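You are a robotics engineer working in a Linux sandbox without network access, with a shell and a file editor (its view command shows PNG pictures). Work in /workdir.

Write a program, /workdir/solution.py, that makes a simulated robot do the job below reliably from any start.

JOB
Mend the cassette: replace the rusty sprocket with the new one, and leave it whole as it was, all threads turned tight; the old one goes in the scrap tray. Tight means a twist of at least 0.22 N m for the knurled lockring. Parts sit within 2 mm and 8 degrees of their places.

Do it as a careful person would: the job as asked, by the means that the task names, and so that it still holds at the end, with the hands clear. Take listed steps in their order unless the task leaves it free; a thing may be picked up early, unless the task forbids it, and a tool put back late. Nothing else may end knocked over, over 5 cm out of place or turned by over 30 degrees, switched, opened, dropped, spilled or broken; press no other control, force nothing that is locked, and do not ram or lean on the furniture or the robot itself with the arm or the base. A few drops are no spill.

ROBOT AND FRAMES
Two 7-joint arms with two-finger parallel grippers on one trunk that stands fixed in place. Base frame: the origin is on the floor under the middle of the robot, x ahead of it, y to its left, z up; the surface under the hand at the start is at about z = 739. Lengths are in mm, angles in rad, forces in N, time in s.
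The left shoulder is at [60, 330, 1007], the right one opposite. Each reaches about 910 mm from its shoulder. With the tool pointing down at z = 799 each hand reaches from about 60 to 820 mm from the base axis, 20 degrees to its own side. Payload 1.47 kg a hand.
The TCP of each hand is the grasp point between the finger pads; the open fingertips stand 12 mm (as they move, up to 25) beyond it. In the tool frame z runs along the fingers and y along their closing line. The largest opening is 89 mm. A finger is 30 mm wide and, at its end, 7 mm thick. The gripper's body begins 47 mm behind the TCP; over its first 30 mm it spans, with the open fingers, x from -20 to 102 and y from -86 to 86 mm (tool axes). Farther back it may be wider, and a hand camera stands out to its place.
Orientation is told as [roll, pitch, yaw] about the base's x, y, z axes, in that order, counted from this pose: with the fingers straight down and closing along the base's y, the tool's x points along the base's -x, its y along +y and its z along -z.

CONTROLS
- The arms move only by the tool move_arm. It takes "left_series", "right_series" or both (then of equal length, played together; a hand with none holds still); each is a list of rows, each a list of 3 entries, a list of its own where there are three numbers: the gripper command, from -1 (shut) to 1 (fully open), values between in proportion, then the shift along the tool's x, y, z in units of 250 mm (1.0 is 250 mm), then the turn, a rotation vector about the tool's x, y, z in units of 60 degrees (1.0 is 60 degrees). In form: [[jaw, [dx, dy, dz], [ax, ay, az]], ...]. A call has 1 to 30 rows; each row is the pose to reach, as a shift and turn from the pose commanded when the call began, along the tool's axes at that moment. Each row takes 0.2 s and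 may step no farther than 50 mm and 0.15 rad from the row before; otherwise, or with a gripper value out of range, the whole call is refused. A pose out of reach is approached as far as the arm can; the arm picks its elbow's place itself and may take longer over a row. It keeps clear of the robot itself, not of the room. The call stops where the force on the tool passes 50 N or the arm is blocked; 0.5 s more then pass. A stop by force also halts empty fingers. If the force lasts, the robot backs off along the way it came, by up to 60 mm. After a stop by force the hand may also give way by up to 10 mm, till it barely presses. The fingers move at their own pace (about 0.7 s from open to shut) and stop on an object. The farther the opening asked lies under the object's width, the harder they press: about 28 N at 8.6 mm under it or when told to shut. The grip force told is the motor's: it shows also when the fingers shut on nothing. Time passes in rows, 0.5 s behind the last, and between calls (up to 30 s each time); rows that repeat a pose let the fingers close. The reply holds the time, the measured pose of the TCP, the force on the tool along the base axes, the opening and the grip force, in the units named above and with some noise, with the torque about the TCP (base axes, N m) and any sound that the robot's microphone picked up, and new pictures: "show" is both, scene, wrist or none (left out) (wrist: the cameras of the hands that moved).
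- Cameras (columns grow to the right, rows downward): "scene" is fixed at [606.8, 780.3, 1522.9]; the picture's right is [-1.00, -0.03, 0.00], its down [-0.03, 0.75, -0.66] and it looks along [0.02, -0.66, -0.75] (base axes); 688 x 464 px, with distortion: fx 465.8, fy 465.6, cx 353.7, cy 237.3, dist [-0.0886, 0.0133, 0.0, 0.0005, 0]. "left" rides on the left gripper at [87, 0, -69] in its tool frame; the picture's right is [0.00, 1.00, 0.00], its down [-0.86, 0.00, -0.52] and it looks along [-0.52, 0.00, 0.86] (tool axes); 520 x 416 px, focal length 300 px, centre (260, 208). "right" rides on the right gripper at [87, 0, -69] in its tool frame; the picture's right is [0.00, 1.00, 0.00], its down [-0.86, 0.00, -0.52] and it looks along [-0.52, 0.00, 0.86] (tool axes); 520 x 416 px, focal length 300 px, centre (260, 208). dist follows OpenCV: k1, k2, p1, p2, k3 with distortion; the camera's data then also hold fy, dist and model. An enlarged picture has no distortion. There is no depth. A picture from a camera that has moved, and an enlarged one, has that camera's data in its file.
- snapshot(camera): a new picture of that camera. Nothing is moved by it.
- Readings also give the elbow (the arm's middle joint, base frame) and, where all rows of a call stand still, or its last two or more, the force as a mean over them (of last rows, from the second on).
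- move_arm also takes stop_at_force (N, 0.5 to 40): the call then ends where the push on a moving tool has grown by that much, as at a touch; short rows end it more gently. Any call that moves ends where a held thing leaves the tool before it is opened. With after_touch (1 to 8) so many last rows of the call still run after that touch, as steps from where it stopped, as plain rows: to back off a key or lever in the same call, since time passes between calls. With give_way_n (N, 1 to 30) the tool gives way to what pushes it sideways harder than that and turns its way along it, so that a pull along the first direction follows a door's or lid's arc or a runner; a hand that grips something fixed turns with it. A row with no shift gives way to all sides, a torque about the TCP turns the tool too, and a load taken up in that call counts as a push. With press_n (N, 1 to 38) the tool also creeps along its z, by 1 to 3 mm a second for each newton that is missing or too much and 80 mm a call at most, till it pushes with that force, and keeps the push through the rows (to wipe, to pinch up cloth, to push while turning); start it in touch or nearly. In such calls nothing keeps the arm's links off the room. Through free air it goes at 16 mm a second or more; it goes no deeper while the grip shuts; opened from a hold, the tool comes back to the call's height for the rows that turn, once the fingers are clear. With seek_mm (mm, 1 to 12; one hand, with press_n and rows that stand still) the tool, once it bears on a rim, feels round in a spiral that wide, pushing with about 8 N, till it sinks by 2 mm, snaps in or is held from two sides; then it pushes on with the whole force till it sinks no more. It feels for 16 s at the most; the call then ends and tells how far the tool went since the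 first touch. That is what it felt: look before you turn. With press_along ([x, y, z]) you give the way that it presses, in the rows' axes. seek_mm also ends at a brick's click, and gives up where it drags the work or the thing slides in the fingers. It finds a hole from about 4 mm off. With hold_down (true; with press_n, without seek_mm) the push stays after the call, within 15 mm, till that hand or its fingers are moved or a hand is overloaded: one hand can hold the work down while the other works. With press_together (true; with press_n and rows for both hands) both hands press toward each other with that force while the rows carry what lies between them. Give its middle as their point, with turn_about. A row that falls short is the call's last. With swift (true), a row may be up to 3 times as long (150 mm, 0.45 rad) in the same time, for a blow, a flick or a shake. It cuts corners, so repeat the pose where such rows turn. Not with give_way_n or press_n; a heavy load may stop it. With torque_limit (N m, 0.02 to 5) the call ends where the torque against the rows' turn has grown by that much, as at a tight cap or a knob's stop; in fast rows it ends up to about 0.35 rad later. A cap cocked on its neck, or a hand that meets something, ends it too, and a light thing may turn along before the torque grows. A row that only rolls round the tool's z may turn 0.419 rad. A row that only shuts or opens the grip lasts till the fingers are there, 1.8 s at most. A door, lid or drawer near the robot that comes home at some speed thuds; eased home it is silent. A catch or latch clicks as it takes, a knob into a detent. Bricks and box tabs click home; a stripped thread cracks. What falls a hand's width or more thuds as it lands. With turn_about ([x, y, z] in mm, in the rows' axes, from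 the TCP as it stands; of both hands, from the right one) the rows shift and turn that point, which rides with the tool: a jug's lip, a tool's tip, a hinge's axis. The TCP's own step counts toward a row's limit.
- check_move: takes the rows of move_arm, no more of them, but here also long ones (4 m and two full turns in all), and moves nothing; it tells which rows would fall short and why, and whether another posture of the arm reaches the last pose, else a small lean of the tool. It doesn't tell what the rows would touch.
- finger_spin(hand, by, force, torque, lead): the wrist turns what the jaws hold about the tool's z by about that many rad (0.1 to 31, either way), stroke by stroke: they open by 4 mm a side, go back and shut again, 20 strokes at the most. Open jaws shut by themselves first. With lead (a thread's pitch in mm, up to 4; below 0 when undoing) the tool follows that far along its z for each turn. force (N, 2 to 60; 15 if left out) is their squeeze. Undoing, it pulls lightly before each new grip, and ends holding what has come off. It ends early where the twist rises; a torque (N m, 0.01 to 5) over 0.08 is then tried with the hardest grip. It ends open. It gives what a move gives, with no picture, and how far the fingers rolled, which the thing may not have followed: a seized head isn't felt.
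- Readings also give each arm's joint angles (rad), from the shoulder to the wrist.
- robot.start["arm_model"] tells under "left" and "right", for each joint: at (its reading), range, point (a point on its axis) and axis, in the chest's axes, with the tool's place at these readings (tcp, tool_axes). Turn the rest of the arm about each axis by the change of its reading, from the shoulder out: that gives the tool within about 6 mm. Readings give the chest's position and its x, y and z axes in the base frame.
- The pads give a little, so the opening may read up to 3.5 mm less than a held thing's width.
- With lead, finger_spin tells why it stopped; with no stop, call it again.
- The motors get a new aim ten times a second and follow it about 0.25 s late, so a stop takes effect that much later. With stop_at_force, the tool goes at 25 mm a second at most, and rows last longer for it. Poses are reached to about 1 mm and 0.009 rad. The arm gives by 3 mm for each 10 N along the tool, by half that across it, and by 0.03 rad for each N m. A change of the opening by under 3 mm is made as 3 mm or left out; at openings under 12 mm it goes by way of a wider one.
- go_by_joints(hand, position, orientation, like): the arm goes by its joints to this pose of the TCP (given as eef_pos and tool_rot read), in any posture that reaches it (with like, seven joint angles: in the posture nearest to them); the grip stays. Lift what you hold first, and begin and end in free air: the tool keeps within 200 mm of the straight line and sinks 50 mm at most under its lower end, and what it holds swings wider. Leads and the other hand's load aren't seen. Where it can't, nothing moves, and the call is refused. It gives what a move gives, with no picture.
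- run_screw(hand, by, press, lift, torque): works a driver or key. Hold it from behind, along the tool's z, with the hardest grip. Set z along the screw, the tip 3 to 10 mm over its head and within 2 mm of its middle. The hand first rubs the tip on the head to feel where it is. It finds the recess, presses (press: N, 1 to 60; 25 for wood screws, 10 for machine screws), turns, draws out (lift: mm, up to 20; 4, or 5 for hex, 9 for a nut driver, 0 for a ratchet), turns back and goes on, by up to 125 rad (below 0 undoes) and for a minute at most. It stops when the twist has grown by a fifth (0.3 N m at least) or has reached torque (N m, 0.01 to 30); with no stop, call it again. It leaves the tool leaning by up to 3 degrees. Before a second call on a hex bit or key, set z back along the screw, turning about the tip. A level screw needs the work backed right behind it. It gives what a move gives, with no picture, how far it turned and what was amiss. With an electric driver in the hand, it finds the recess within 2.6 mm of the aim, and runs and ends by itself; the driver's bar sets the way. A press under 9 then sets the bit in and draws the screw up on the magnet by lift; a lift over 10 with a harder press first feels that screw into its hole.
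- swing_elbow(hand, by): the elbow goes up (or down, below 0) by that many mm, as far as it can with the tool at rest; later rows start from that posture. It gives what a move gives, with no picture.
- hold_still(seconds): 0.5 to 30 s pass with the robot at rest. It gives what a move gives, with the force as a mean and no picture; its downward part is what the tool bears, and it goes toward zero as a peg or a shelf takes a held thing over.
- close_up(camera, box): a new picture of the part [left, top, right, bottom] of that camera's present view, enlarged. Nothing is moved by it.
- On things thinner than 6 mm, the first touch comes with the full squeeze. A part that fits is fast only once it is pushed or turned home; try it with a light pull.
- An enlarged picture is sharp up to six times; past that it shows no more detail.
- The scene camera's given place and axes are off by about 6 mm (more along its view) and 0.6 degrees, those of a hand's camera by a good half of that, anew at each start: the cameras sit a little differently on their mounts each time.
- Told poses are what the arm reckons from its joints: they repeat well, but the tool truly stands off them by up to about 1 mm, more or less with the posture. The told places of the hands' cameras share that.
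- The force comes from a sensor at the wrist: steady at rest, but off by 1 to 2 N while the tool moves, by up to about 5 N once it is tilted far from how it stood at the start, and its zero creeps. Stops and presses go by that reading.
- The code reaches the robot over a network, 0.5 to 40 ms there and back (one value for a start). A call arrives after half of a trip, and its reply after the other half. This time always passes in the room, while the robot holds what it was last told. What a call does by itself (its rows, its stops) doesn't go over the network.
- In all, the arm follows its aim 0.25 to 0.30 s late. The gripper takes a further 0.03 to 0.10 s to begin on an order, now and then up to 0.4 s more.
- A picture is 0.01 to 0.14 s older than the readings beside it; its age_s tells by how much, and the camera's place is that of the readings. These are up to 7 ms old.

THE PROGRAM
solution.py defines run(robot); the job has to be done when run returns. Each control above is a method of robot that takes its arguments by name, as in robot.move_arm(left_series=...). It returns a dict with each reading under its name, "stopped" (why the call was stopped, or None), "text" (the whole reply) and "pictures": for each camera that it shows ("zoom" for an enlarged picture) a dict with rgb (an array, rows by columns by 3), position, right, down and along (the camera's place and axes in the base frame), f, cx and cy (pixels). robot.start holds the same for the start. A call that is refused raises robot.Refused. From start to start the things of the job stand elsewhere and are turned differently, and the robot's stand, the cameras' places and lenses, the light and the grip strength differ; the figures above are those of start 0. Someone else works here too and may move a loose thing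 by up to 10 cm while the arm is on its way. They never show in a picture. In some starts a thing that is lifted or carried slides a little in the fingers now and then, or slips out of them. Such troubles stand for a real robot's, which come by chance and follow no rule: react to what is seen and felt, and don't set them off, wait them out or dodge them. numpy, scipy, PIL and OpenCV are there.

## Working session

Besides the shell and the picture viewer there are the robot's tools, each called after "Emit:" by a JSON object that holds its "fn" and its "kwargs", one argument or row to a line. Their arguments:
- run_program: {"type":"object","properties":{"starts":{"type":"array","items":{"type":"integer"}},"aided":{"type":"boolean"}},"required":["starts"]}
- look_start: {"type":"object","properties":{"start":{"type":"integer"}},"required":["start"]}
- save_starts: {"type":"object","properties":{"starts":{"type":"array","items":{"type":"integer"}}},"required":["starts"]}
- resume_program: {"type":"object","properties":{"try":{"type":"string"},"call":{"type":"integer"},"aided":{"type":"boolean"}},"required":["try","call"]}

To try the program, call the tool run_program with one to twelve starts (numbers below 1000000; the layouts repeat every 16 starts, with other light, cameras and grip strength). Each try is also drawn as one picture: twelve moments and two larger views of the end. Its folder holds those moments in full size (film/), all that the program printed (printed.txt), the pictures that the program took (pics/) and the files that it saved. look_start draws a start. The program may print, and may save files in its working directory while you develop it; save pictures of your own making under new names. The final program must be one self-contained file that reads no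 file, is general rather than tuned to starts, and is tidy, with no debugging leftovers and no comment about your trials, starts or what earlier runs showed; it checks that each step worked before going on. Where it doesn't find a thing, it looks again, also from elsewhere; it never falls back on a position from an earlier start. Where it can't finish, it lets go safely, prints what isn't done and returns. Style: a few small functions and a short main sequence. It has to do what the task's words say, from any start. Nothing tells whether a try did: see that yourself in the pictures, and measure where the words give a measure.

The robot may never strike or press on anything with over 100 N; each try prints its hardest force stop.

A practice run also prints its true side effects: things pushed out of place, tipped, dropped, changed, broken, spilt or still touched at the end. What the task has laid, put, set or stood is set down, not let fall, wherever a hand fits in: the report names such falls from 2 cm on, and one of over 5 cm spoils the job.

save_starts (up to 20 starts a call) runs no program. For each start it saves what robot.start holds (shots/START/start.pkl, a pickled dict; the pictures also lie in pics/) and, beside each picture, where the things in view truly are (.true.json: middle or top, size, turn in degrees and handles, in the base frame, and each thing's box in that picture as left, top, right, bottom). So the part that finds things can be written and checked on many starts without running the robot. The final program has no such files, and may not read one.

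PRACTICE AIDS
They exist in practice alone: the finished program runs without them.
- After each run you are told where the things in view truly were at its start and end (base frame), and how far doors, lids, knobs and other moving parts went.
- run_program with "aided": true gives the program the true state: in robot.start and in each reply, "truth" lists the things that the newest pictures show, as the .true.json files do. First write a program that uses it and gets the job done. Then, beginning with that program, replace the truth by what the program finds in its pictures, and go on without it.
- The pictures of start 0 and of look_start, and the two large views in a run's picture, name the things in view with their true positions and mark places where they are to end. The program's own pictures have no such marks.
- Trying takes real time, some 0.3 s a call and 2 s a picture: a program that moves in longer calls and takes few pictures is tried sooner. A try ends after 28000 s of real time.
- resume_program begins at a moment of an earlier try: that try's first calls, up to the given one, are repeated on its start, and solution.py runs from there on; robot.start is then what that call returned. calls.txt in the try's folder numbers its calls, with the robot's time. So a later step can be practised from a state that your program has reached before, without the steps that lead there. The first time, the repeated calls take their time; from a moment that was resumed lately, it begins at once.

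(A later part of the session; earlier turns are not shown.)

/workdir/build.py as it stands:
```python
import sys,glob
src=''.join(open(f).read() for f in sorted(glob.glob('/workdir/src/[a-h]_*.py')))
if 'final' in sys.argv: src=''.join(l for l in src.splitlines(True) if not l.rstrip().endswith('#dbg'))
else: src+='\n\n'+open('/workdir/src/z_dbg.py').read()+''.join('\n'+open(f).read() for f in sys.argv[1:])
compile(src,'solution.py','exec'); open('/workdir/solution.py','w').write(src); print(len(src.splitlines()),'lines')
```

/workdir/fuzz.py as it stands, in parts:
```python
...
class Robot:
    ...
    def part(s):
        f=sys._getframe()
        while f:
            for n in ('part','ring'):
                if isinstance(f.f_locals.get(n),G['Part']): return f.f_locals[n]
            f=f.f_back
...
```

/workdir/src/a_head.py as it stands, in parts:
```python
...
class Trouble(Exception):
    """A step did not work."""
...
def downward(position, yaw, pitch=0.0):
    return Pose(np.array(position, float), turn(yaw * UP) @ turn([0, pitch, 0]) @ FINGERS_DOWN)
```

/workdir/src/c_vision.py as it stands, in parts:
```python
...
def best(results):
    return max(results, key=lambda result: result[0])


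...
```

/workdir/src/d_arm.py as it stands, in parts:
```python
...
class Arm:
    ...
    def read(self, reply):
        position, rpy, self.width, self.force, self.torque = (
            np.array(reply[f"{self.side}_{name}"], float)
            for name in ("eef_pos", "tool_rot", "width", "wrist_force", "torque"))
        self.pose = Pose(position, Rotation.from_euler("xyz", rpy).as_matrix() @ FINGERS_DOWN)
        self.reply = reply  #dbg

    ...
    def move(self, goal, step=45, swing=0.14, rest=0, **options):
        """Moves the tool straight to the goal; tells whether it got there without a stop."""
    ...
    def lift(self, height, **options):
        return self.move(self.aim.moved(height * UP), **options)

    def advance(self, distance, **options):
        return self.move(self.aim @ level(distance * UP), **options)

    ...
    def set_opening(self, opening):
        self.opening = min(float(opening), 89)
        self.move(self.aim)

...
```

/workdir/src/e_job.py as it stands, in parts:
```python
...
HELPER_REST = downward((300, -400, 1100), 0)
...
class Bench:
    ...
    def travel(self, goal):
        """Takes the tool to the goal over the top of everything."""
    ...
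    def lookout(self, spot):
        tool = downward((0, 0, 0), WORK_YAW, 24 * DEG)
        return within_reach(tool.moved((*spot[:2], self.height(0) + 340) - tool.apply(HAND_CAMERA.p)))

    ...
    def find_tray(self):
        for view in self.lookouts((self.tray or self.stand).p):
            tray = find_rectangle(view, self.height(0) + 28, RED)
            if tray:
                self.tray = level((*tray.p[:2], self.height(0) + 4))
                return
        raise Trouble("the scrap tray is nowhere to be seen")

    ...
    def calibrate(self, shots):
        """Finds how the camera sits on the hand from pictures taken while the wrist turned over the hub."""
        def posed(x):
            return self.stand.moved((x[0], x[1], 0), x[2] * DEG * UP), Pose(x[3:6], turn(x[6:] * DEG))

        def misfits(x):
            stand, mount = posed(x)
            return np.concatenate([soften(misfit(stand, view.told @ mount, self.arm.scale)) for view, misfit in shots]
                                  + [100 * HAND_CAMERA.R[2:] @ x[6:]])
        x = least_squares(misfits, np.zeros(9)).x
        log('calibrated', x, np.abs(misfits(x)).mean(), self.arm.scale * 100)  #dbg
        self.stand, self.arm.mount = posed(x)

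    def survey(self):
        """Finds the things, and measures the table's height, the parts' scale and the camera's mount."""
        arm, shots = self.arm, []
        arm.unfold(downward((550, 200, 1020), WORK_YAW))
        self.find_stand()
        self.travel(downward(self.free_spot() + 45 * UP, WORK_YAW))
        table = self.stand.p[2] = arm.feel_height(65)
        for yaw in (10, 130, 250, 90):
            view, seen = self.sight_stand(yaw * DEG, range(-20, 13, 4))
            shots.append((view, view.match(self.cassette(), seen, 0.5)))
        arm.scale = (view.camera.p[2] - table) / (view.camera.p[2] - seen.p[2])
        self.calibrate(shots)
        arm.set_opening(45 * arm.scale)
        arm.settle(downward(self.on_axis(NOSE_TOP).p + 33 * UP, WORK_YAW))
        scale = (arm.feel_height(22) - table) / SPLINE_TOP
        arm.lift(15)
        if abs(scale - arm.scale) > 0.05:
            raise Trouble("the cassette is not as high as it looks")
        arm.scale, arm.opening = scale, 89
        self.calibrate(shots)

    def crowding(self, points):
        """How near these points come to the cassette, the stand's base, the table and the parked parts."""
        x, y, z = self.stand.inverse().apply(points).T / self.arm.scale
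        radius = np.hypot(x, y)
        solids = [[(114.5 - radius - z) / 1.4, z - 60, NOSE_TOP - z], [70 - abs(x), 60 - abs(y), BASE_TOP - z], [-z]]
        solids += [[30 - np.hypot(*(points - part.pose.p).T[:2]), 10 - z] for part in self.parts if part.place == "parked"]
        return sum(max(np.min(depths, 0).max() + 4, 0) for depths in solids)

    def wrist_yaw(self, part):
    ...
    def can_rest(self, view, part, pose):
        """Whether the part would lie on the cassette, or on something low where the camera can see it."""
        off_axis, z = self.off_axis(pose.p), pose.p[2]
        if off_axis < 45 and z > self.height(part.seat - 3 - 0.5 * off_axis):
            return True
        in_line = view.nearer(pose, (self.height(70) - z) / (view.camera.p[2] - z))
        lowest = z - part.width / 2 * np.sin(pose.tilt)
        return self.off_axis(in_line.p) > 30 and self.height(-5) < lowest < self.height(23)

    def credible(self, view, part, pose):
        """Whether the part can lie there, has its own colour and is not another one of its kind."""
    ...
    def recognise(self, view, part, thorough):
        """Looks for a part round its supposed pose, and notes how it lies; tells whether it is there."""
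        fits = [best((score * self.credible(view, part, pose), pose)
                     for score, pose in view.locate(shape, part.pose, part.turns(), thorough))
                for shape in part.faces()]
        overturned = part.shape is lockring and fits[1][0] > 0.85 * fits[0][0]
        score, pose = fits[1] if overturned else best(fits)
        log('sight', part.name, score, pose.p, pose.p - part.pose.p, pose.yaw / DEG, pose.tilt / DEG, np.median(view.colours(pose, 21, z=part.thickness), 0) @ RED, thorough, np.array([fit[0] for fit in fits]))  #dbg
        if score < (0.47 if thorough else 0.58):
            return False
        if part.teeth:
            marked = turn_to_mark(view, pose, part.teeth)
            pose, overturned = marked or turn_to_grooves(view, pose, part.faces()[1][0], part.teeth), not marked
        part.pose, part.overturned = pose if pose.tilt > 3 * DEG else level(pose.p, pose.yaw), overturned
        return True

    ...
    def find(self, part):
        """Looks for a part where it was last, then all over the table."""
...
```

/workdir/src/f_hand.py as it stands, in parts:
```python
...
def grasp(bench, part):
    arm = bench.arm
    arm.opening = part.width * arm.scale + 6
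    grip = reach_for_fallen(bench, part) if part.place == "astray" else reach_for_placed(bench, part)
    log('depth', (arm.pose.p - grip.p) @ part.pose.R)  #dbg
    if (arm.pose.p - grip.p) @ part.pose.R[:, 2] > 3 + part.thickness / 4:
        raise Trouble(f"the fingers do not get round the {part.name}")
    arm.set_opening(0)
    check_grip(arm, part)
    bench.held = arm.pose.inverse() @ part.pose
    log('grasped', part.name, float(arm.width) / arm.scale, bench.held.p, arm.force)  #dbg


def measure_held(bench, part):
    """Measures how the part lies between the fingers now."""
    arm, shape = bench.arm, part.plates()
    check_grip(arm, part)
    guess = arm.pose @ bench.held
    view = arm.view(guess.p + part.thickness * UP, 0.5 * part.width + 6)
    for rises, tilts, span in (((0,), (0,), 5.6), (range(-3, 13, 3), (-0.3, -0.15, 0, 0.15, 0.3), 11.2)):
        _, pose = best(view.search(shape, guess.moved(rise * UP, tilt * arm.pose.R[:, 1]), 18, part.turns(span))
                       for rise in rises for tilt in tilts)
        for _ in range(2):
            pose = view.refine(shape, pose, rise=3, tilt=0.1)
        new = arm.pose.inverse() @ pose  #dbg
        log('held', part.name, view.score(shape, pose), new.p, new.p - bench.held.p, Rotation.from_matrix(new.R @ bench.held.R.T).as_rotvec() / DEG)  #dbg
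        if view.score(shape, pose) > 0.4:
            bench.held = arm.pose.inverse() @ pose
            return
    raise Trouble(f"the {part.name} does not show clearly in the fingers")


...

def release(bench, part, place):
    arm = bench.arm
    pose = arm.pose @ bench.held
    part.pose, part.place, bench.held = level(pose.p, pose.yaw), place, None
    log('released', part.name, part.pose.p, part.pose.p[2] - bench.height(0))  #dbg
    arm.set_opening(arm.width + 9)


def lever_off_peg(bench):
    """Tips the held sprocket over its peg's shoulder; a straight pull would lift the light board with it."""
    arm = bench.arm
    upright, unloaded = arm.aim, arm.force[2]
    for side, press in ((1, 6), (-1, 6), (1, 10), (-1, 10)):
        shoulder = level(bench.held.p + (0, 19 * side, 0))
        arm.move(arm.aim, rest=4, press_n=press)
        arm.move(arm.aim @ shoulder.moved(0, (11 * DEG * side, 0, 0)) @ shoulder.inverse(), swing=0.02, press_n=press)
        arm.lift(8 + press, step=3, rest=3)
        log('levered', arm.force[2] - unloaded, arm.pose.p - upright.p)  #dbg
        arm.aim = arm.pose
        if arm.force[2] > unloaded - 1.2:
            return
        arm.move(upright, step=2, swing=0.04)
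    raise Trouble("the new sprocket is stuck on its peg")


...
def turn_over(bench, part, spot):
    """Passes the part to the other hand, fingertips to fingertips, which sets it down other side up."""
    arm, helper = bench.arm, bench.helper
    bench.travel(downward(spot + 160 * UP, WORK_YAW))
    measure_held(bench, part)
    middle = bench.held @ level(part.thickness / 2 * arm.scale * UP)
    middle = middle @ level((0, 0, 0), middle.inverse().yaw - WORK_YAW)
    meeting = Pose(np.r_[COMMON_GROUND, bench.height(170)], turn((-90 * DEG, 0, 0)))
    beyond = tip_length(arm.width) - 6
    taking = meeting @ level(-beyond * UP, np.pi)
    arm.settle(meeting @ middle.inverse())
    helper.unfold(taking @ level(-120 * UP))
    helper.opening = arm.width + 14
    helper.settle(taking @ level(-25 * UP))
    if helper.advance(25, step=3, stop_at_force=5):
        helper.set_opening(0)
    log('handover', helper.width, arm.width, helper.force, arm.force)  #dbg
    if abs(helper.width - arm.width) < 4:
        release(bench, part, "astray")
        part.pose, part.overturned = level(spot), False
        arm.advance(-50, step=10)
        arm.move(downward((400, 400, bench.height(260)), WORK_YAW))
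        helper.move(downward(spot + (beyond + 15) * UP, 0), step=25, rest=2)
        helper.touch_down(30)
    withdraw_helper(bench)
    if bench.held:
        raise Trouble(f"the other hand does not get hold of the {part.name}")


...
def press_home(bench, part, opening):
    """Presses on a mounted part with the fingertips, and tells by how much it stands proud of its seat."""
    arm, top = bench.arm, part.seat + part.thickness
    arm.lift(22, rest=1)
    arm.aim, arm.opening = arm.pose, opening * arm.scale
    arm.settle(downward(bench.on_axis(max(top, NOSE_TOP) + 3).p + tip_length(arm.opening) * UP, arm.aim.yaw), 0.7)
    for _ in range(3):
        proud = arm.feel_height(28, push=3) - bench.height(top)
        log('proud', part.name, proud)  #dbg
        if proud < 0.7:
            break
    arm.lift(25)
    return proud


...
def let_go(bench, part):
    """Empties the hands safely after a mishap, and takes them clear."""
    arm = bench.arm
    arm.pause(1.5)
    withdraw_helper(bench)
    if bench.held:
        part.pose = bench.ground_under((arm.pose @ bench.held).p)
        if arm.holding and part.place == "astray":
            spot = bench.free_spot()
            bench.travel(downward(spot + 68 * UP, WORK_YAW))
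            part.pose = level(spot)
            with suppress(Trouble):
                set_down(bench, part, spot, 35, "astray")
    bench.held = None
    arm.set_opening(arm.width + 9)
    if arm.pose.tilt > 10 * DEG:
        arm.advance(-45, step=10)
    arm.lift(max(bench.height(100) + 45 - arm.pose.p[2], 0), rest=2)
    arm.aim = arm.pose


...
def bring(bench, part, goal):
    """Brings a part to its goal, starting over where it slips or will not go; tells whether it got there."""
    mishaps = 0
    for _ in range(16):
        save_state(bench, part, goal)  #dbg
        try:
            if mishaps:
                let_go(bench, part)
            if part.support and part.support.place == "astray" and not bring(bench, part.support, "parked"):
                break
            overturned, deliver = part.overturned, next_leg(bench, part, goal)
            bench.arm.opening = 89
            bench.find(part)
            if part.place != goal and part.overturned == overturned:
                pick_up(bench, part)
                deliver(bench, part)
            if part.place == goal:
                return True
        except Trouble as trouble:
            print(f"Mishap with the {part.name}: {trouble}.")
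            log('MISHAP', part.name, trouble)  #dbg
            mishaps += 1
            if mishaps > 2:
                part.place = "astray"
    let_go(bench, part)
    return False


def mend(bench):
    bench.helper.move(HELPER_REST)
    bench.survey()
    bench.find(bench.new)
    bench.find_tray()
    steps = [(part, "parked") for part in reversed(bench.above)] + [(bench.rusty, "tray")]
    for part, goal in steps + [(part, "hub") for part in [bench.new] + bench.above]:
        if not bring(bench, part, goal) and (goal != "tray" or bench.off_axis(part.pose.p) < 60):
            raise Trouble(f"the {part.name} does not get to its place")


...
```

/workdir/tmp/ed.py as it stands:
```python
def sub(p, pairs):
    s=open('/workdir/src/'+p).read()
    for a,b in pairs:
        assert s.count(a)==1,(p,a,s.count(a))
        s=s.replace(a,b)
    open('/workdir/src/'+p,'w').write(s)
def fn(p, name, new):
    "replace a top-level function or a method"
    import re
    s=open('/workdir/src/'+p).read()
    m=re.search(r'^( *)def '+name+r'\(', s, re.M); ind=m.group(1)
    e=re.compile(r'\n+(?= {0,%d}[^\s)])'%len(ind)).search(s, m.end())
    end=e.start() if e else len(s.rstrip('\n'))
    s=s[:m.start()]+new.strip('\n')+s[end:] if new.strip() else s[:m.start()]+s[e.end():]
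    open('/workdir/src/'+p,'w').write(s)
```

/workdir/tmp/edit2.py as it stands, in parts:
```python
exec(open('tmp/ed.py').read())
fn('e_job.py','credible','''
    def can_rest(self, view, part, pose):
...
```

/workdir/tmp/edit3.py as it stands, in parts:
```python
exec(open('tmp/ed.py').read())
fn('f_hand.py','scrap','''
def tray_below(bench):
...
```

View /workdir/tmp/a.png

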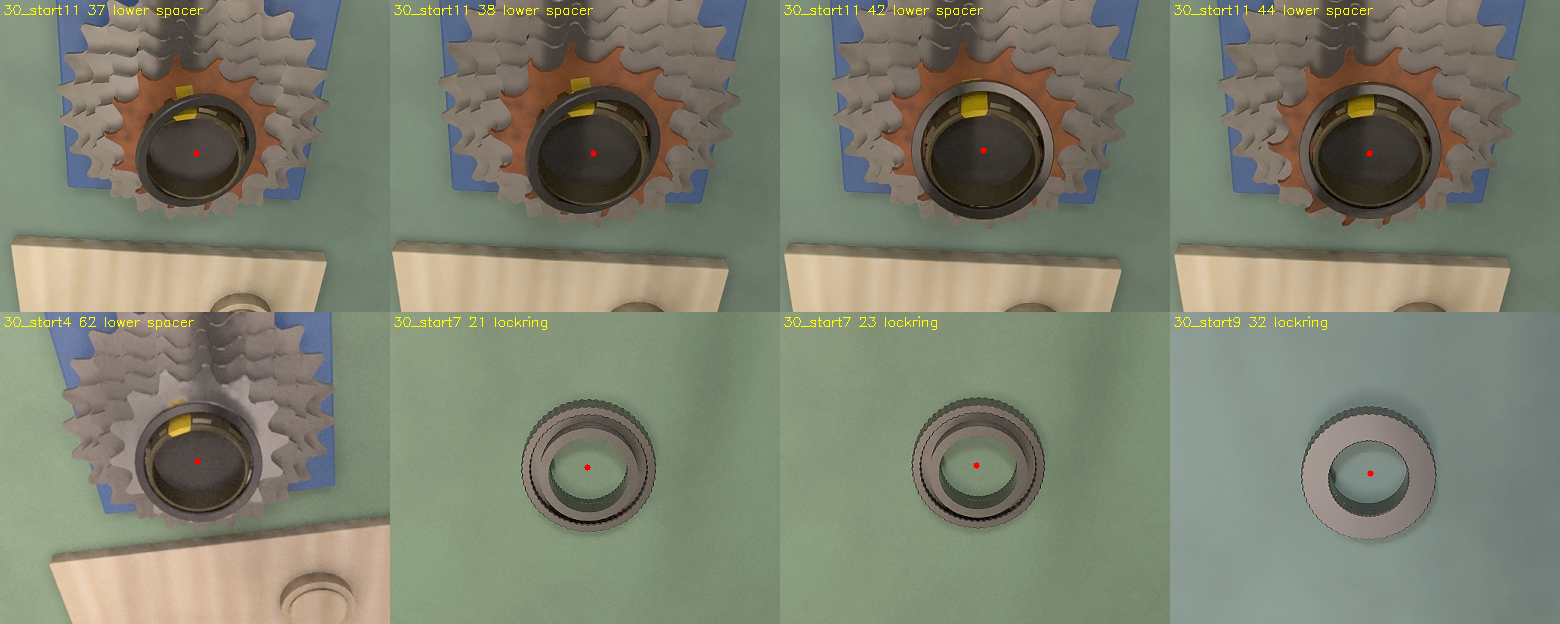

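```bash
cd /workdir && cat > tmp/edit4.py <<'EOF'
exec(open('tmp/ed.py').read())
sub('e_job.py',[("part.seat - 3 - 0.5 * off_axis","part.seat - max(off_axis - 9, 3)"),
("""        fits = [best((score * self.credible(view, part, pose), pose)
""","""        doubt = 0 if part.teeth else 0.25       # a level ring looks much like one that leans the other way
        fits = [best((score * (1 - doubt * pose.tilt) * self.credible(view, part, pose), pose)
""")])
sub('f_hand.py',[("def lever_off_peg(bench):","def lever_off_peg(bench, unloaded):"),
("""    arm = bench.arm
    upright, unloaded = arm.aim, arm.force[2]
""","""    arm, upright = bench.arm, bench.arm.aim
"""),("unloaded - 1.2:","unloaded - 1.4:"),
("""    arm = bench.arm
    grasp(bench, part)
    if part.place == "peg":
        lever_off_peg(bench)
""","""    arm, unloaded = bench.arm, bench.arm.force[2]
    grasp(bench, part)
    if part.place == "peg":
        lever_off_peg(bench, unloaded)
"""),
("(-0.3, -0.15, 0, 0.15, 0.3), 11.2","np.linspace(-0.45, 0.45, 7), 11.2"),
("""def release(bench, part, place):
    arm = bench.arm
""","""def release(bench, part, place):
    \"\"\"Lets go, and draws back with the fingers still close together so that they catch on nothing.\"\"\"
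    arm = bench.arm
"""),
("""    arm.set_opening(arm.width + 9)


def lever""","""    arm.set_opening(arm.width + 9)
    arm.advance(-45, step=15, rest=1)
    arm.aim = arm.pose


def lever"""),
("""        arm.advance(-50, step=10)
        arm.move(downward((400""","""        arm.move(downward((400"""),
("""    arm.lift(22, rest=1)
    arm.aim, arm.opening = arm.pose, opening * arm.scale
""","""    arm.opening = opening * arm.scale
"""),
])
EOF
python3 tmp/edit4.py && python3 build.py && timeout 500 python3 fuzz.py 8 2>&1 | tail -6 | cut -c1-200; grep -h '^tray' runs/030*/log.txt | awk '{gsub(/[][]/," "); m=9; for(i=2;i<NF;i++) if($i<m) m=$i; printf "%s(%d) ", m,$NF}'
```

```text
1248 lines
  room = cell * cv2.distanceTransform(np.uint8(covered & ~rough), cv2.DIST_L2, 5)
The cassette is mended and tight.

7 done
1 Stopped: the lockring does not get to its place. / Not done; out of place: lockring.
not run: [(442, 'except self.robot.Refused as refusal:'), (443, 'print("No change of posture:", refusal)'), (471, 'self.move(self.aim.moved(gain * np.clip('), (589, 'arm.unfold(above)'), (592, 'arm.ai
0.8(3) 0.84(3) 0.77(12) 0.77(12) 0.84(0) 0.77(0) 0.82(11) 0.78(11) 0.76(6) 0.78(6) 0.76(15) 0.75(15) 0.68(6) 0.73(6) 0.77(0) 0.82(0) 0.82(5) 0.82(5) 0.78(0) 0.8(0) 
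```

```bash
cd /workdir && python3 build.py final && awk 'length>120{print FILENAME": "FNR": "length}' solution.py; python3 -m pyflakes solution.py 2>&1 | head; python3 - <<'EOF'
import ast
src=open('/workdir/solution.py').read(); t=ast.parse(src)
fs=[(n.end_lineno-n.lineno+1,n.name) for n in ast.walk(t) if isinstance(n,ast.FunctionDef)]
print(len(fs), sorted(fs)[-12:])
import re
for _,n in fs:
    if len(re.findall(r'\b'+n+r'\b',src))<2: print('unused',n)
for n in re.findall(r'^([A-Z_, ]+) =',src,re.M):
    for k in n.split(','):
        if len(re.findall(r'\b'+k.strip()+r'\b',src))<2: print('unused',k)
EOF
grep -n 'log(\|dbg\|note(\|keep(' solution.py; grep -h 'UserWarning\|Warning' runs/030*/printed.txt runs/028*/printed.txt | sort | uniq -c
```

```text
1191 lines
solution.py: 677: 123
python3.13: No module named pyflakes
127 [(17, 'find_rectangle'), (17, 'find_stand'), (17, 'match'), (17, 'plan_grip'), (18, 'mount'), (18, 'scrap'), (19, 'let_go'), (20, 'survey'), (23, 'tighten'), (24, 'bring'), (24, 'search'), (25, 'turn_over')]
unused run
unused __matmul__
173:        self.image = np.log(cv2.GaussianBlur(np.float32(picture["rgb"]), (0, 0), 1.0) + 20)
```

```bash
cd /workdir && grep -oh 'heard: .*' runs/02[68]*/log.txt runs/030*/log.txt | cut -c1-40 | sort | uniq -c; cat > tmp/edit5.py <<'EOF'
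exec(open('tmp/ed.py').read())
sub('e_job.py',[("""        solids += [[30 - np.hypot(*(points - part.pose.p).T[:2]), 10 - z] for part in self.parts if part.place == "parked"]
""","""        solids += [[30 - np.hypot(*(points - part.pose.p).T[:2]), 10 - z]
                   for part in self.parts if part.place == "parked"]
"""),
("""        self.stand, self.arm.mount = posed(x)
""","""        if np.abs(misfits(x)).mean() > 1:
            raise Trouble("the pictures of the cassette do not agree")
        self.stand, self.arm.mount = posed(x)
"""),
("""        arm, shots = self.arm, []
""","""        arm, shots = self.arm, []
        arm.scale, arm.opening = 1.0, 89
""")])
sub('f_hand.py',[("""        if arm.holding and part.place == "astray":
""","""        if arm.holding and part.place == "astray" and arm.lift(20, step=3, stop_at_force=10):
"""),
("        except Trouble as trouble:\n            print(f\"Mishap","        except (Trouble, bench.arm.robot.Refused) as trouble:\n            print(f\"Mishap"),
("""def mend(bench):
    bench.helper.move(HELPER_REST)
    bench.survey()
    bench.find(bench.new)
    bench.find_tray()
""","""def prepare(bench):
    \"\"\"Finds all that the job needs, starting over where something does not add up.\"\"\"
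    bench.helper.move(HELPER_REST)
    for _ in range(3):
        try:
            bench.survey()
            bench.find(bench.new)
            return bench.find_tray()
        except Trouble as trouble:
            print(f"Looking again: {trouble}.")
            bench.travel(bench.lookout(bench.stand.p))
    raise Trouble("the things for the job cannot be made out")


def mend(bench):
    \"\"\"Strips the hub down to the rusty sprocket, scraps that, and builds the cassette up again.\"\"\"
"""),
("""    try:
        mend(bench)
""","""    try:
        prepare(bench)
        mend(bench)
""")])
EOF
python3 tmp/edit5.py && python3 build.py && timeout 500 python3 fuzz.py 12 2>&1 | tail -5 | cut -c1-200; grep -h '^calibrated' runs/02[68]*/log.txt runs/030*/log.txt | awk '{print $(NF-1)}' | sort | sed -n '1p;$p'
```

```text
      1 heard: thud
      1 heard: thud | stopped in row 15 : the he
      2 heard: thud | stopped in row 4 : the hel
      2 heard: thud | stopped in row 5 : the hel
1264 lines
The cassette is mended and tight.

11 done
1 Stopped: the lockring does not get to its place. / Not done; out of place: lockring.
not run: [(471, 'self.move(self.aim.moved(gain * np.clip('), (589, 'arm.unfold(above)'), (592, 'arm.aim = arm.pose'), (623, 'continue'), (774, 'return'), (786, 'return "tray"'), (788, 'return "peg"'),
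0.29
0.41
```

Emit:
{"fn": "run_program", "kwargs": {
  "starts": [121,122,123,124,125,126,127,128,129,130,131,9]
}}

```text
start 121: the program ran to its end; ended at 620 s after 428 calls; force stops 0; side effects: none; picture: runs/031_start121/film.png
truly, at the start (base frame, mm): riveted sprocket cluster middle [590.0, 284.0, 803.0], turned -81.0 degrees; sixteen tooth sprocket middle [590.0, 284.0, 812.0], turned -81.0 degrees; new sprocket middle [496.0, 610.0, 752.0], turned -31.0 degrees; thirteen tooth sprocket middle [590.0, 284.0, 822.0], turned -81.0 degrees; twelve tooth sprocket middle [590.0, 284.0, 826.0], turned -81.0 degrees; knurled lockring middle [590.0, 284.0, 830.0], turned -122.0 degrees; rusty sprocket middle [590.0, 284.0, 817.0], turned -81.0 degrees; scrap top [614.0, 36.0, 739.0], turned -52.0 degrees; cassette stand middle [590.0, 284.0, 782.0], turned -81.0 degrees; sprocket board middle [556.0, 527.0, 745.0], turned -81.0 degrees; scrap tray middle [614.0, 36.0, 750.0], turned -52.0 degrees; cassette leaflet middle [830.0, 368.0, 868.0], turned -89.0 degrees; club jersey middle [778.0, -182.0, 770.0], its own corners (two of the hem, then the upper outer ends) [[698.0, -190.0, 737.0], [770.0, -160.0, 736.0], [810.0, -276.0, 736.0], [707.0, -119.0, 738.0]], the middle of its top edge [878.0, -219.0, 737.0], 17% lying open
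truly, at the end (base frame, mm): riveted sprocket cluster middle [590.0, 284.0, 803.0], turned -81.0 degrees; sixteen tooth sprocket middle [590.0, 284.0, 812.0], turned -81.0 degrees; new sprocket middle [590.0, 284.0, 817.0], turned -81.0 degrees; thirteen tooth sprocket middle [589.0, 284.0, 821.0], turned -81.0 degrees; twelve tooth sprocket middle [590.0, 284.0, 826.0], turned -82.0 degrees; knurled lockring middle [590.0, 284.0, 829.0], turned -29.0 degrees; rusty sprocket middle [613.0, 36.0, 740.0], turned -28.0 degrees; scrap top [614.0, 36.0, 739.0], turned -52.0 degrees; cassette stand middle [590.0, 284.0, 782.0], turned -81.0 degrees; sprocket board middle [557.0, 528.0, 745.0], turned -81.0 degrees; cassette leaflet middle [830.0, 368.0, 868.0], turned -89.0 degrees; scrap tray middle [614.0, 36.0, 750.0], turned -52.0 degrees
The cassette is mended and tight.

start 122: the program ran to its end; ended at 572 s after 401 calls; force stops 0; side effects: none; picture: runs/031_start122/film.png
truly, at the start (base frame, mm): riveted sprocket cluster middle [629.0, 133.0, 812.0], turned -85.0 degrees; sixteen tooth sprocket middle [629.0, 133.0, 820.0], turned -85.0 degrees; new sprocket middle [558.0, 462.0, 762.0], turned -35.0 degrees; thirteen tooth sprocket middle [629.0, 133.0, 830.0], turned -85.0 degrees; twelve tooth sprocket middle [629.0, 133.0, 835.0], turned -85.0 degrees; knurled lockring middle [629.0, 133.0, 838.0], turned -142.0 degrees; rusty sprocket middle [629.0, 133.0, 825.0], turned -85.0 degrees; scrap top [644.0, -59.0, 748.0], turned -62.0 degrees; sprocket board middle [611.0, 378.0, 754.0], turned -85.0 degrees; cassette stand middle [629.0, 133.0, 791.0], turned -85.0 degrees; scrap tray middle [644.0, -59.0, 758.0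], turned -62.0 degrees
truly, at the end (base frame, mm): riveted sprocket cluster middle [629.0, 133.0, 812.0], turned -85.0 degrees; sixteen tooth sprocket middle [629.0, 133.0, 820.0], turned -85.0 degrees; new sprocket middle [629.0, 133.0, 825.0], turned -85.0 degrees; thirteen tooth sprocket middle [629.0, 134.0, 830.0], turned -85.0 degrees; twelve tooth sprocket middle [629.0, 133.0, 835.0], turned -86.0 degrees; knurled lockring middle [629.0, 133.0, 837.0], turned 60.0 degrees; rusty sprocket middle [643.0, -59.0, 748.0], turned -34.0 degrees; scrap top [644.0, -59.0, 748.0], turned -62.0 degrees; cassette stand middle [629.0, 133.0, 791.0], turned -85.0 degrees; sprocket board middle [611.0, 378.0, 754.0], turned -85.0 degrees; scrap tray middle [644.0, -59.0, 758.0], turned -62.0 degrees; cassette leaflet middle [897.0, 112.0, 876.0], turned -90.0 degrees
The cassette is mended and tight.

start 123: the program ran to its end; ended at 612 s after 424 calls; force stops 0; side effects: none; picture: runs/031_start123/film.png
truly, at the start (base frame, mm): riveted sprocket cluster middle [721.0, 91.0, 796.0], turned -94.0 degrees; sixteen tooth sprocket middle [721.0, 91.0, 804.0], turned -94.0 degrees; new sprocket middle [705.0, 427.0, 749.0], turned -44.0 degrees; thirteen tooth sprocket middle [721.0, 91.0, 813.0], turned -94.0 degrees; twelve tooth sprocket middle [721.0, 91.0, 818.0], turned -94.0 degrees; knurled lockring middle [721.0, 91.0, 821.0], turned 19.0 degrees; rusty sprocket middle [721.0, 91.0, 809.0], turned -94.0 degrees; scrap top [700.0, -80.0, 735.0], turned -96.0 degrees; scrap tray middle [700.0, -80.0, 745.0], turned -96.0 degrees; cassette stand middle [721.0, 91.0, 776.0], turned -94.0 degrees
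truly, at the end (base frame, mm): riveted sprocket cluster middle [721.0, 91.0, 796.0], turned -93.0 degrees; sixteen tooth sprocket middle [721.0, 91.0, 804.0], turned -94.0 degrees; new sprocket middle [721.0, 91.0, 809.0], turned -94.0 degrees; thirteen tooth sprocket middle [721.0, 91.0, 813.0], turned -94.0 degrees; twelve tooth sprocket middle [721.0, 91.0, 818.0], turned -95.0 degrees; knurled lockring middle [721.0, 91.0, 821.0], turned -64.0 degrees; rusty sprocket middle [700.0, -81.0, 736.0], turned -33.0 degrees; scrap top [700.0, -80.0, 735.0], turned -96.0 degrees; cassette stand middle [721.0, 91.0, 776.0], turned -94.0 degrees; sprocket board middle [742.0, 335.0, 741.0], turned -94.0 degrees; scrap tray middle [700.0, -80.0, 745.0], turned -96.0 degrees; cassette leaflet middle [962.0, 47.0, 864.0], turned -87.0 degrees
The cassette is mended and tight.

start 124: the program ran to its end; ended at 614 s after 413 calls; force stops 0; side effects: none; picture: runs/031_start124/film.png
truly, at the start (base frame, mm): riveted sprocket cluster middle [689.0, 109.0, 796.0], turned -84.0 degrees; sixteen tooth sprocket middle [689.0, 109.0, 804.0], turned -84.0 degrees; new sprocket middle [610.0, 440.0, 750.0], turned -34.0 degrees; thirteen tooth sprocket middle [689.0, 109.0, 813.0], turned -84.0 degrees; twelve tooth sprocket middle [689.0, 109.0, 818.0], turned -84.0 degrees; knurled lockring middle [689.0, 109.0, 820.0], turned -84.0 degrees; rusty sprocket middle [689.0, 109.0, 808.0], turned -84.0 degrees; scrap top [678.0, -76.0, 736.0], turned -76.0 degrees; scrap tray middle [678.0, -76.0, 747.0], turned -76.0 degrees; sprocket board middle [667.0, 353.0, 742.0], turned -84.0 degrees; cassette stand middle [689.0, 109.0, 776.0], turned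 -84.0 degrees
truly, at the end (base frame, mm): riveted sprocket cluster middle [688.0, 109.0, 796.0], turned -84.0 degrees; sixteen tooth sprocket middle [688.0, 109.0, 804.0], turned -84.0 degrees; new sprocket middle [688.0, 109.0, 808.0], turned -84.0 degrees; thirteen tooth sprocket middle [689.0, 109.0, 813.0], turned -83.0 degrees; twelve tooth sprocket middle [689.0, 109.0, 818.0], turned -85.0 degrees; knurled lockring middle [689.0, 109.0, 820.0], turned -108.0 degrees; rusty sprocket middle [678.0, -76.0, 737.0], turned -33.0 degrees; cassette stand middle [689.0, 109.0, 776.0], turned -84.0 degrees; sprocket board middle [667.0, 353.0, 742.0], turned -84.0 degrees; scrap tray middle [678.0, -76.0, 747.0], turned -76.0 degrees; cassette leaflet middle [938.0, 108.0, 864.0], turned -90.0 degrees
The cassette is mended and tight.

start 125: the program ran to its end; ended at 647 s after 445 calls; force stops 0; side effects: none; picture: runs/031_start125/film.png
truly, at the start (base frame, mm): riveted sprocket cluster middle [664.0, 94.0, 816.0], turned -81.0 degrees; sixteen tooth sprocket middle [664.0, 94.0, 824.0], turned -81.0 degrees; new sprocket middle [566.0, 422.0, 768.0], turned -31.0 degrees; thirteen tooth sprocket middle [664.0, 94.0, 834.0], turned -81.0 degrees; twelve tooth sprocket middle [664.0, 94.0, 839.0], turned -81.0 degrees; knurled lockring middle [664.0, 94.0, 842.0], turned -120.0 degrees; rusty sprocket middle [664.0, 94.0, 829.0], turned -81.0 degrees; scrap top [717.0, -98.0, 753.0], turned -91.0 degrees; cassette stand middle [664.0, 94.0, 796.0], turned -81.0 degrees; sprocket board middle [628.0, 336.0, 760.0], turned -81.0 degrees; scrap tray middle [717.0, -98.0, 765.0], turned -91.0 degrees
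truly, at the end (base frame, mm): riveted sprocket cluster middle [664.0, 94.0, 816.0], turned -81.0 degrees; sixteen tooth sprocket middle [664.0, 94.0, 824.0], turned -81.0 degrees; new sprocket middle [664.0, 94.0, 829.0], turned -81.0 degrees; thirteen tooth sprocket middle [664.0, 94.0, 834.0], turned -81.0 degrees; twelve tooth sprocket middle [664.0, 94.0, 838.0], turned -82.0 degrees; knurled lockring middle [664.0, 94.0, 841.0], turned -5.0 degrees; rusty sprocket middle [718.0, -99.0, 754.0], turned -34.0 degrees; scrap top [717.0, -99.0, 753.0], turned -91.0 degrees; cassette stand middle [664.0, 94.0, 796.0], turned -81.0 degrees; sprocket board middle [609.0, 332.0, 760.0], turned -76.0 degrees; scrap tray middle [717.0, -99.0, 765.0], turned -91.0 degrees; cassette leaflet middle [919.0, 147.0, 882.0], turned -78.0 degrees
Mishap with the new sprocket: the part slipped out of the fingers.
The cassette is mended and tight.

start 126: the program ran to its end; ended at 2845 s after 1089 calls; force stops 0; side effects: none; picture: runs/031_start126/film.png
truly, at the start (base frame, mm): riveted sprocket cluster middle [586.0, 100.0, 808.0], turned -87.0 degrees; sixteen tooth sprocket middle [586.0, 100.0, 816.0], turned -87.0 degrees; new sprocket middle [530.0, 431.0, 760.0], turned -37.0 degrees; thirteen tooth sprocket middle [586.0, 100.0, 825.0], turned -87.0 degrees; twelve tooth sprocket middle [586.0, 100.0, 829.0], turned -87.0 degrees; knurled lockring middle [586.0, 100.0, 832.0], turned -87.0 degrees; rusty sprocket middle [586.0, 100.0, 820.0], turned -87.0 degrees; scrap top [558.0, -123.0, 747.0], turned -98.0 degrees; scrap tray middle [558.0, -123.0, 759.0], turned -98.0 degrees; sprocket board middle [578.0, 344.0, 752.0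], turned -87.0 degrees; cassette stand middle [586.0, 100.0, 788.0], turned -87.0 degrees
truly, at the end (base frame, mm): riveted sprocket cluster middle [586.0, 100.0, 808.0], turned -87.0 degrees; sixteen tooth sprocket middle [586.0, 100.0, 816.0], turned -87.0 degrees; new sprocket middle [586.0, 100.0, 820.0], turned -87.0 degrees; thirteen tooth sprocket middle [586.0, 99.0, 825.0], turned -87.0 degrees; spacer ring middle [443.0, -15.0, 744.0], turned -90.0 degrees; twelve tooth sprocket middle [427.0, 75.0, 753.0], turned -90.0 degrees; knurled lockring middle [427.0, 71.0, 748.0], turned -142.0 degrees; rusty sprocket middle [559.0, -123.0, 748.0], turned -42.0 degrees; scrap top [558.0, -123.0, 747.0], turned -98.0 degrees; cassette stand middle [586.0, 100.0, 788.0], turned -87.0 degrees; sprocket board middle [579.0, 345.0, 752.0], turned -87.0 degrees; scrap tray middle [558.0, -123.0, 759.0], turned -98.0 degrees; cassette leaflet middle [864.0, 132.0, 876.0], turned -91.0 degrees
Mishap with the 13 tooth sprocket: the 13 tooth sprocket is not home.
Mishap with the 13 tooth sprocket: the 13 tooth sprocket is nowhere to be seen.
Mishap with the 13 tooth sprocket: the 13 tooth sprocket is nowhere to be seen.
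Mishap with the 13 tooth sprocket: the 13 tooth sprocket is nowhere to be seen.
Mishap with the 13 tooth sprocket: the 13 tooth sprocket is nowhere to be seen.
Mishap with the 13 tooth sprocket: the 13 tooth sprocket is nowhere to be seen.
Mishap with the 13 tooth sprocket: the 13 tooth sprocket is nowhere to be seen.
Mishap with the 13 tooth sprocket: the 13 tooth sprocket is nowhere to be seen.
Mishap with the 13 tooth sprocket: the 13 tooth sprocket is nowhere to be seen.
Mishap with the 13 tooth sprocket: the 13 tooth sprocket is nowhere to be seen.
Mishap with the 13 tooth sprocket: the 13 tooth sprocket is nowhere to be seen.
Mishap with the 13 tooth sprocket: the 13 tooth sprocket is nowhere to be seen.
Mishap with the 13 tooth sprocket: the 13 tooth sprocket is nowhere to be seen.
Mishap with the 13 tooth sprocket: the 13 tooth sprocket is nowhere to be seen.
Mishap with the 13 tooth sprocket: the 13 tooth sprocket is nowhere to be seen.
Mishap with the 13 tooth sprocket: the 13 tooth sprocket is nowhere to be seen.
Stopped: the 13 tooth sprocket does not get to its place.
Not done; out of place: 13 tooth sprocket, upper spacer, 12 tooth sprocket, lockring.

start 127: the program ran to its end; ended at 634 s after 434 calls; force stops 0; side effects: none; picture: runs/031_start127/film.png
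truly, at the start (base frame, mm): riveted sprocket cluster middle [645.0, 159.0, 814.0], turned -77.0 degrees; sixteen tooth sprocket middle [645.0, 159.0, 822.0], turned -77.0 degrees; new sprocket middle [528.0, 472.0, 766.0], turned -27.0 degrees; thirteen tooth sprocket middle [645.0, 159.0, 832.0], turned -77.0 degrees; twelve tooth sprocket middle [645.0, 159.0, 837.0], turned -77.0 degrees; knurled lockring middle [645.0, 159.0, 840.0], turned 95.0 degrees; rusty sprocket middle [645.0, 159.0, 827.0], turned -77.0 degrees; scrap top [720.0, -75.0, 752.0], turned -62.0 degrees; sprocket board middle [593.0, 399.0, 758.0], turned -77.0 degrees; cassette stand middle [645.0, 159.0, 794.0], turned -77.0 degrees; red towel middle [524.0, 696.0, 764.0], its own corners [[574.0, 648.0, 749.0], [609.0, 734.0, 749.0], [430.0, 702.0, 749.0], [486.0, 551.0, 749.0]], 35% lying open
truly, at the end (base frame, mm): riveted sprocket cluster middle [645.0, 159.0, 814.0], turned -77.0 degrees; sixteen tooth sprocket middle [645.0, 159.0, 822.0], turned -77.0 degrees; new sprocket middle [645.0, 159.0, 827.0], turned -77.0 degrees; thirteen tooth sprocket middle [645.0, 159.0, 832.0], turned -76.0 degrees; twelve tooth sprocket middle [645.0, 159.0, 837.0], turned -78.0 degrees; knurled lockring middle [645.0, 159.0, 839.0], turned 123.0 degrees; rusty sprocket middle [721.0, -75.0, 753.0], turned -9.0 degrees; scrap top [720.0, -75.0, 752.0], turned -62.0 degrees; cassette stand middle [645.0, 159.0, 794.0], turned -77.0 degrees; sprocket board middle [594.0, 399.0, 758.0], turned -77.0 degrees; cassette leaflet middle [905.0, 180.0, 881.0], turned -65.0 degrees; scrap tray middle [720.0, -75.0, 764.0], turned -62.0 degrees
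Mishap with the lower spacer: the part slipped out of the fingers.
The cassette is mended and tight.

start 128: the program ran to its end; ended at 608 s after 424 calls; force stops 0; side effects: none; picture: runs/031_start128/film.png
truly, at the start (base frame, mm): riveted sprocket cluster middle [734.0, 104.0, 805.0], turned -101.0 degrees; sixteen tooth sprocket middle [734.0, 104.0, 813.0], turned -101.0 degrees; new sprocket middle [760.0, 443.0, 756.0], turned -51.0 degrees; thirteen tooth sprocket middle [734.0, 104.0, 822.0], turned -101.0 degrees; spacer ring middle [734.0, 104.0, 824.0], turned -101.0 degrees; twelve tooth sprocket middle [734.0, 104.0, 827.0], turned -101.0 degrees; knurled lockring middle [734.0, 104.0, 831.0], turned -54.0 degrees; rusty sprocket middle [734.0, 104.0, 817.0], turned -101.0 degrees; scrap top [658.0, -85.0, 743.0], turned -103.0 degrees; scrap tray middle [658.0, -85.0, 754.0], turned -103.0 degrees; cassette stand middle [734.0, 104.0, 785.0], turned -101.0 degrees
truly, at the end (base frame, mm): riveted sprocket cluster middle [735.0, 104.0, 805.0], turned -101.0 degrees; sixteen tooth sprocket middle [735.0, 104.0, 813.0], turned -101.0 degrees; new sprocket middle [735.0, 104.0, 817.0], turned -101.0 degrees; thirteen tooth sprocket middle [735.0, 104.0, 822.0], turned -102.0 degrees; spacer ring middle [735.0, 104.0, 824.0], turned -113.0 degrees; twelve tooth sprocket middle [734.0, 104.0, 827.0], turned -102.0 degrees; knurled lockring middle [734.0, 104.0, 829.0], turned 99.0 degrees; rusty sprocket middle [660.0, -85.0, 744.0], turned -57.0 degrees; scrap top [658.0, -85.0, 743.0], turned -103.0 degrees; cassette stand middle [734.0, 104.0, 785.0], turned -101.0 degrees; scrap tray middle [658.0, -85.0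, 754.0], turned -103.0 degrees; sprocket board middle [788.0, 343.0, 748.0], turned -102.0 degrees; cassette leaflet middle [959.0, 60.0, 871.0], turned -105.0 degrees
The cassette is mended and tight.

start 129: the program ran to its end; ended at 1867 s after 910 calls; force stops 0; side effects: none; picture: runs/031_start129/film.png
truly, at the start (base frame, mm): riveted sprocket cluster middle [694.0, 75.0, 798.0], turned -99.0 degrees; sixteen tooth sprocket middle [694.0, 75.0, 806.0], turned -99.0 degrees; new sprocket middle [709.0, 406.0, 748.0], turned -49.0 degrees; thirteen tooth sprocket middle [694.0, 75.0, 816.0], turned -99.0 degrees; twelve tooth sprocket middle [694.0, 75.0, 821.0], turned -99.0 degrees; knurled lockring middle [694.0, 75.0, 824.0], turned 157.0 degrees; rusty sprocket middle [694.0, 75.0, 811.0], turned -99.0 degrees; scrap top [638.0, -166.0, 734.0], turned -123.0 degrees; scrap tray middle [638.0, -166.0, 744.0], turned -123.0 degrees; cassette stand middle [694.0, 75.0, 777.0], turned -99.0 degrees
truly, at the end (base frame, mm): riveted sprocket cluster middle [694.0, 75.0, 798.0], turned -99.0 degrees; sixteen tooth sprocket middle [694.0, 75.0, 806.0], turned -99.0 degrees; new sprocket middle [694.0, 75.0, 811.0], turned -99.0 degrees; thirteen tooth sprocket middle [694.0, 75.0, 816.0], turned -99.0 degrees; spacer ring middle [543.0, 140.0, 732.0], turned -45.0 degrees; twelve tooth sprocket middle [694.0, 75.0, 818.0], turned -99.0 degrees; knurled lockring middle [543.0, 137.0, 735.0], turned -172.0 degrees; rusty sprocket middle [640.0, -166.0, 735.0], turned -40.0 degrees; scrap top [638.0, -166.0, 734.0], turned -123.0 degrees; cassette stand middle [694.0, 75.0, 777.0], turned -99.0 degrees; sprocket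 board middle [755.0, 327.0, 740.0], turned -93.0 degrees; cassette leaflet middle [900.0, 26.0, 863.0], turned -100.0 degrees; scrap tray middle [638.0, -166.0, 744.0], turned -123.0 degrees
Mishap with the 12 tooth sprocket: the hand does not get to where it has to be.
Mishap with the 12 tooth sprocket: the 12 tooth sprocket is not squarely in the fingers.
Mishap with the 12 tooth sprocket: the 12 tooth sprocket is not squarely in the fingers.
Mishap with the 12 tooth sprocket: the 12 tooth sprocket is not squarely in the fingers.
Mishap with the 12 tooth sprocket: the lockring is not where it was parked.
Mishap with the 12 tooth sprocket: the 12 tooth sprocket is not home.
Mishap with the 12 tooth sprocket: the 12 tooth sprocket is nowhere to be seen.
Mishap with the 12 tooth sprocket: the 12 tooth sprocket is nowhere to be seen.
Mishap with the 12 tooth sprocket: the 12 tooth sprocket is nowhere to be seen.
Mishap with the 12 tooth sprocket: the 12 tooth sprocket is nowhere to be seen.
Mishap with the 12 tooth sprocket: the 12 tooth sprocket is nowhere to be seen.
Mishap with the 12 tooth sprocket: the 12 tooth sprocket is nowhere to be seen.
Mishap with the 12 tooth sprocket: the 12 tooth sprocket is nowhere to be seen.
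Mishap with the 12 tooth sprocket: the 12 tooth sprocket is nowhere to be seen.
Mishap with the 12 tooth sprocket: the 12 tooth sprocket is nowhere to be seen.
Stopped: the 12 tooth sprocket does not get to its place.
Not done; out of place: 12 tooth sprocket, lockring.

start 130: the program ran to its end; ended at 729 s after 476 calls; force stops 0; side effects: none; picture: runs/031_start130/film.png
truly, at the start (base frame, mm): riveted sprocket cluster middle [667.0, 125.0, 803.0], turned -98.0 degrees; sixteen tooth sprocket middle [667.0, 125.0, 810.0], turned -98.0 degrees; new sprocket middle [677.0, 458.0, 754.0], turned -48.0 degrees; thirteen tooth sprocket middle [667.0, 125.0, 820.0], turned -98.0 degrees; twelve tooth sprocket middle [667.0, 125.0, 824.0], turned -98.0 degrees; knurled lockring middle [667.0, 125.0, 828.0], turned 162.0 degrees; rusty sprocket middle [667.0, 125.0, 815.0], turned -98.0 degrees; scrap top [636.0, -118.0, 741.0], turned -97.0 degrees; scrap tray middle [636.0, -118.0, 751.0], turned -97.0 degrees; sprocket board middle [708.0, 367.0, 747.0], turned -98.0 degrees; cassette stand middle [667.0, 125.0, 783.0], turned -98.0 degrees; club jersey middle [708.0, -376.0, 773.0], its own corners (two of the hem, then the upper outer ends) [[629.0, -360.0, 739.0], [706.0, -353.0, 739.0], [709.0, -476.0, 738.0], [658.0, -295.0, 740.0]], the middle of its top edge [791.0, -442.0, 739.0], 17% lying open
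truly, at the end (base frame, mm): riveted sprocket cluster middle [667.0, 125.0, 803.0], turned -98.0 degrees; sixteen tooth sprocket middle [667.0, 125.0, 810.0], turned -98.0 degrees; new sprocket middle [667.0, 125.0, 815.0], turned -99.0 degrees; thirteen tooth sprocket middle [667.0, 125.0, 820.0], turned -98.0 degrees; twelve tooth sprocket middle [667.0, 125.0, 824.0], turned -100.0 degrees; knurled lockring middle [667.0, 125.0, 827.0], turned 27.0 degrees; cassette stand middle [667.0, 125.0, 783.0], turned -98.0 degrees; sprocket board middle [709.0, 367.0, 747.0], turned -99.0 degrees; scrap tray middle [636.0, -118.0, 751.0], turned -97.0 degrees; cassette leaflet middle [919.0, 91.0, 870.0], turned -109.0 degrees
Mishap with the lower spacer: the part slipped out of the fingers.
Mishap with the lockring: the part slipped out of the fingers.
The cassette is mended and tight.

start 131: the program ran to its end; ended at 917 s after 554 calls; force stops 0; side effects: none; picture: runs/031_start131/film.png
truly, at the start (base frame, mm): riveted sprocket cluster middle [687.0, 69.0, 803.0], turned -101.0 degrees; sixteen tooth sprocket middle [688.0, 69.0, 811.0], turned -101.0 degrees; new sprocket middle [716.0, 410.0, 753.0], turned -51.0 degrees; thirteen tooth sprocket middle [688.0, 69.0, 821.0], turned -101.0 degrees; twelve tooth sprocket middle [688.0, 69.0, 826.0], turned -101.0 degrees; knurled lockring middle [687.0, 69.0, 829.0], turned -101.0 degrees; rusty sprocket middle [688.0, 69.0, 816.0], turned -101.0 degrees; scrap top [670.0, -109.0, 738.0], turned -127.0 degrees; scrap tray middle [670.0, -109.0, 748.0], turned -127.0 degrees; cassette stand middle [687.0, 69.0, 782.0], turned -101.0 degrees
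truly, at the end (base frame, mm): riveted sprocket cluster middle [688.0, 69.0, 803.0], turned -102.0 degrees; sixteen tooth sprocket middle [687.0, 69.0, 811.0], turned -102.0 degrees; new sprocket middle [687.0, 69.0, 816.0], turned -102.0 degrees; thirteen tooth sprocket middle [688.0, 69.0, 821.0], turned -101.0 degrees; spacer ring middle [659.0, 106.0, 754.0], turned -105.0 degrees; twelve tooth sprocket middle [527.0, 50.0, 745.0], turned -90.0 degrees; knurled lockring middle [528.0, 46.0, 739.0], turned -156.0 degrees; rusty sprocket middle [671.0, -108.0, 739.0], turned -36.0 degrees; scrap top [670.0, -109.0, 738.0], turned -127.0 degrees; cassette stand middle [688.0, 69.0, 782.0], turned -101.0 degrees; scrap tray middle [670.0, -109.0, 748.0], turned -127.0 degrees; sprocket board middle [740.0, 309.0, 745.0], turned -101.0 degrees; cassette leaflet middle [964.0, 21.0, 867.0], turned -108.0 degrees
Mishap with the upper spacer: the part slipped out of the fingers.
Mishap with the upper spacer: something is in the way to the upper spacer.
Mishap with the upper spacer: something is in the way to the upper spacer.
Mishap with the upper spacer: something is in the way to the upper spacer.
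Mishap with the upper spacer: something is in the way to the upper spacer.
Mishap with the upper spacer: something is in the way to the upper spacer.
Mishap with the upper spacer: something is in the way to the upper spacer.
Mishap with the upper spacer: something is in the way to the upper spacer.
Mishap with the upper spacer: something is in the way to the upper spacer.
Mishap with the upper spacer: something is in the way to the upper spacer.
Mishap with the upper spacer: something is in the way to the upper spacer.
Mishap with the upper spacer: something is in the way to the upper spacer.
Mishap with the upper spacer: something is in the way to the upper spacer.
Mishap with the upper spacer: something is in the way to the upper spacer.
Mishap with the upper spacer: something is in the way to the upper spacer.
Mishap with the upper spacer: something is in the way to the upper spacer.
Stopped: the upper spacer does not get to its place.
Not done; out of place: upper spacer, 12 tooth sprocket, lockring.

start 9: the program ran to its end; ended at 756 s after 519 calls; force stops 0; side effects: none; picture: runs/031_start9/film.png
truly, at the start (base frame, mm): riveted sprocket cluster middle [590.0, 284.0, 803.0], turned -81.0 degrees; sixteen tooth sprocket middle [590.0, 284.0, 812.0], turned -81.0 degrees; new sprocket middle [496.0, 610.0, 752.0], turned -31.0 degrees; thirteen tooth sprocket middle [590.0, 284.0, 822.0], turned -81.0 degrees; twelve tooth sprocket middle [590.0, 284.0, 826.0], turned -81.0 degrees; knurled lockring middle [590.0, 284.0, 830.0], turned -122.0 degrees; rusty sprocket middle [590.0, 284.0, 817.0], turned -81.0 degrees; scrap top [614.0, 36.0, 739.0], turned -52.0 degrees; scrap tray middle [614.0, 36.0, 750.0], turned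 -52.0 degrees; sprocket board middle [556.0, 527.0, 745.0], turned -81.0 degrees; cassette stand middle [590.0, 284.0, 782.0], turned -81.0 degrees; club jersey middle [778.0, -182.0, 770.0], its own corners (two of the hem, then the upper outer ends) [[698.0, -190.0, 737.0], [770.0, -160.0, 736.0], [810.0, -276.0, 736.0], [707.0, -119.0, 738.0]], the middle of its top edge [878.0, -219.0, 737.0], 17% lying open; cassette leaflet middle [830.0, 368.0, 868.0], turned -89.0 degrees
truly, at the end (base frame, mm): riveted sprocket cluster middle [589.0, 284.0, 803.0], turned -81.0 degrees; sixteen tooth sprocket middle [588.0, 284.0, 812.0], turned -81.0 degrees; new sprocket middle [588.0, 284.0, 817.0], turned -81.0 degrees; thirteen tooth sprocket middle [589.0, 284.0, 821.0], turned -81.0 degrees; twelve tooth sprocket middle [589.0, 284.0, 826.0], turned -82.0 degrees; knurled lockring middle [589.0, 284.0, 829.0], turned 60.0 degrees; rusty sprocket middle [614.0, 36.0, 740.0], turned -28.0 degrees; scrap top [614.0, 36.0, 739.0], turned -52.0 degrees; cassette stand middle [589.0, 284.0, 782.0], turned -81.0 degrees; sprocket board middle [557.0, 527.0, 745.0], turned -81.0 degrees; cassette leaflet middle [830.0, 368.0, 868.0], turned -89.0 degrees; scrap tray middle [614.0, 36.0, 750.0], turned -52.0 degrees
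truly, parts that move: brown mailer front wall turns from 90 (shut) to 0 (open) degrees: 0 at the start, 0 to 0 on the way, 0 at the end; brown mailer right front ear turns from 90 (shut) to 0 (open) degrees: -0 at the start, -0 to -0 on the way, -0 at the end
Mishap with the lockring: the part slipped out of the fingers.
The cassette is mended and tight.
```

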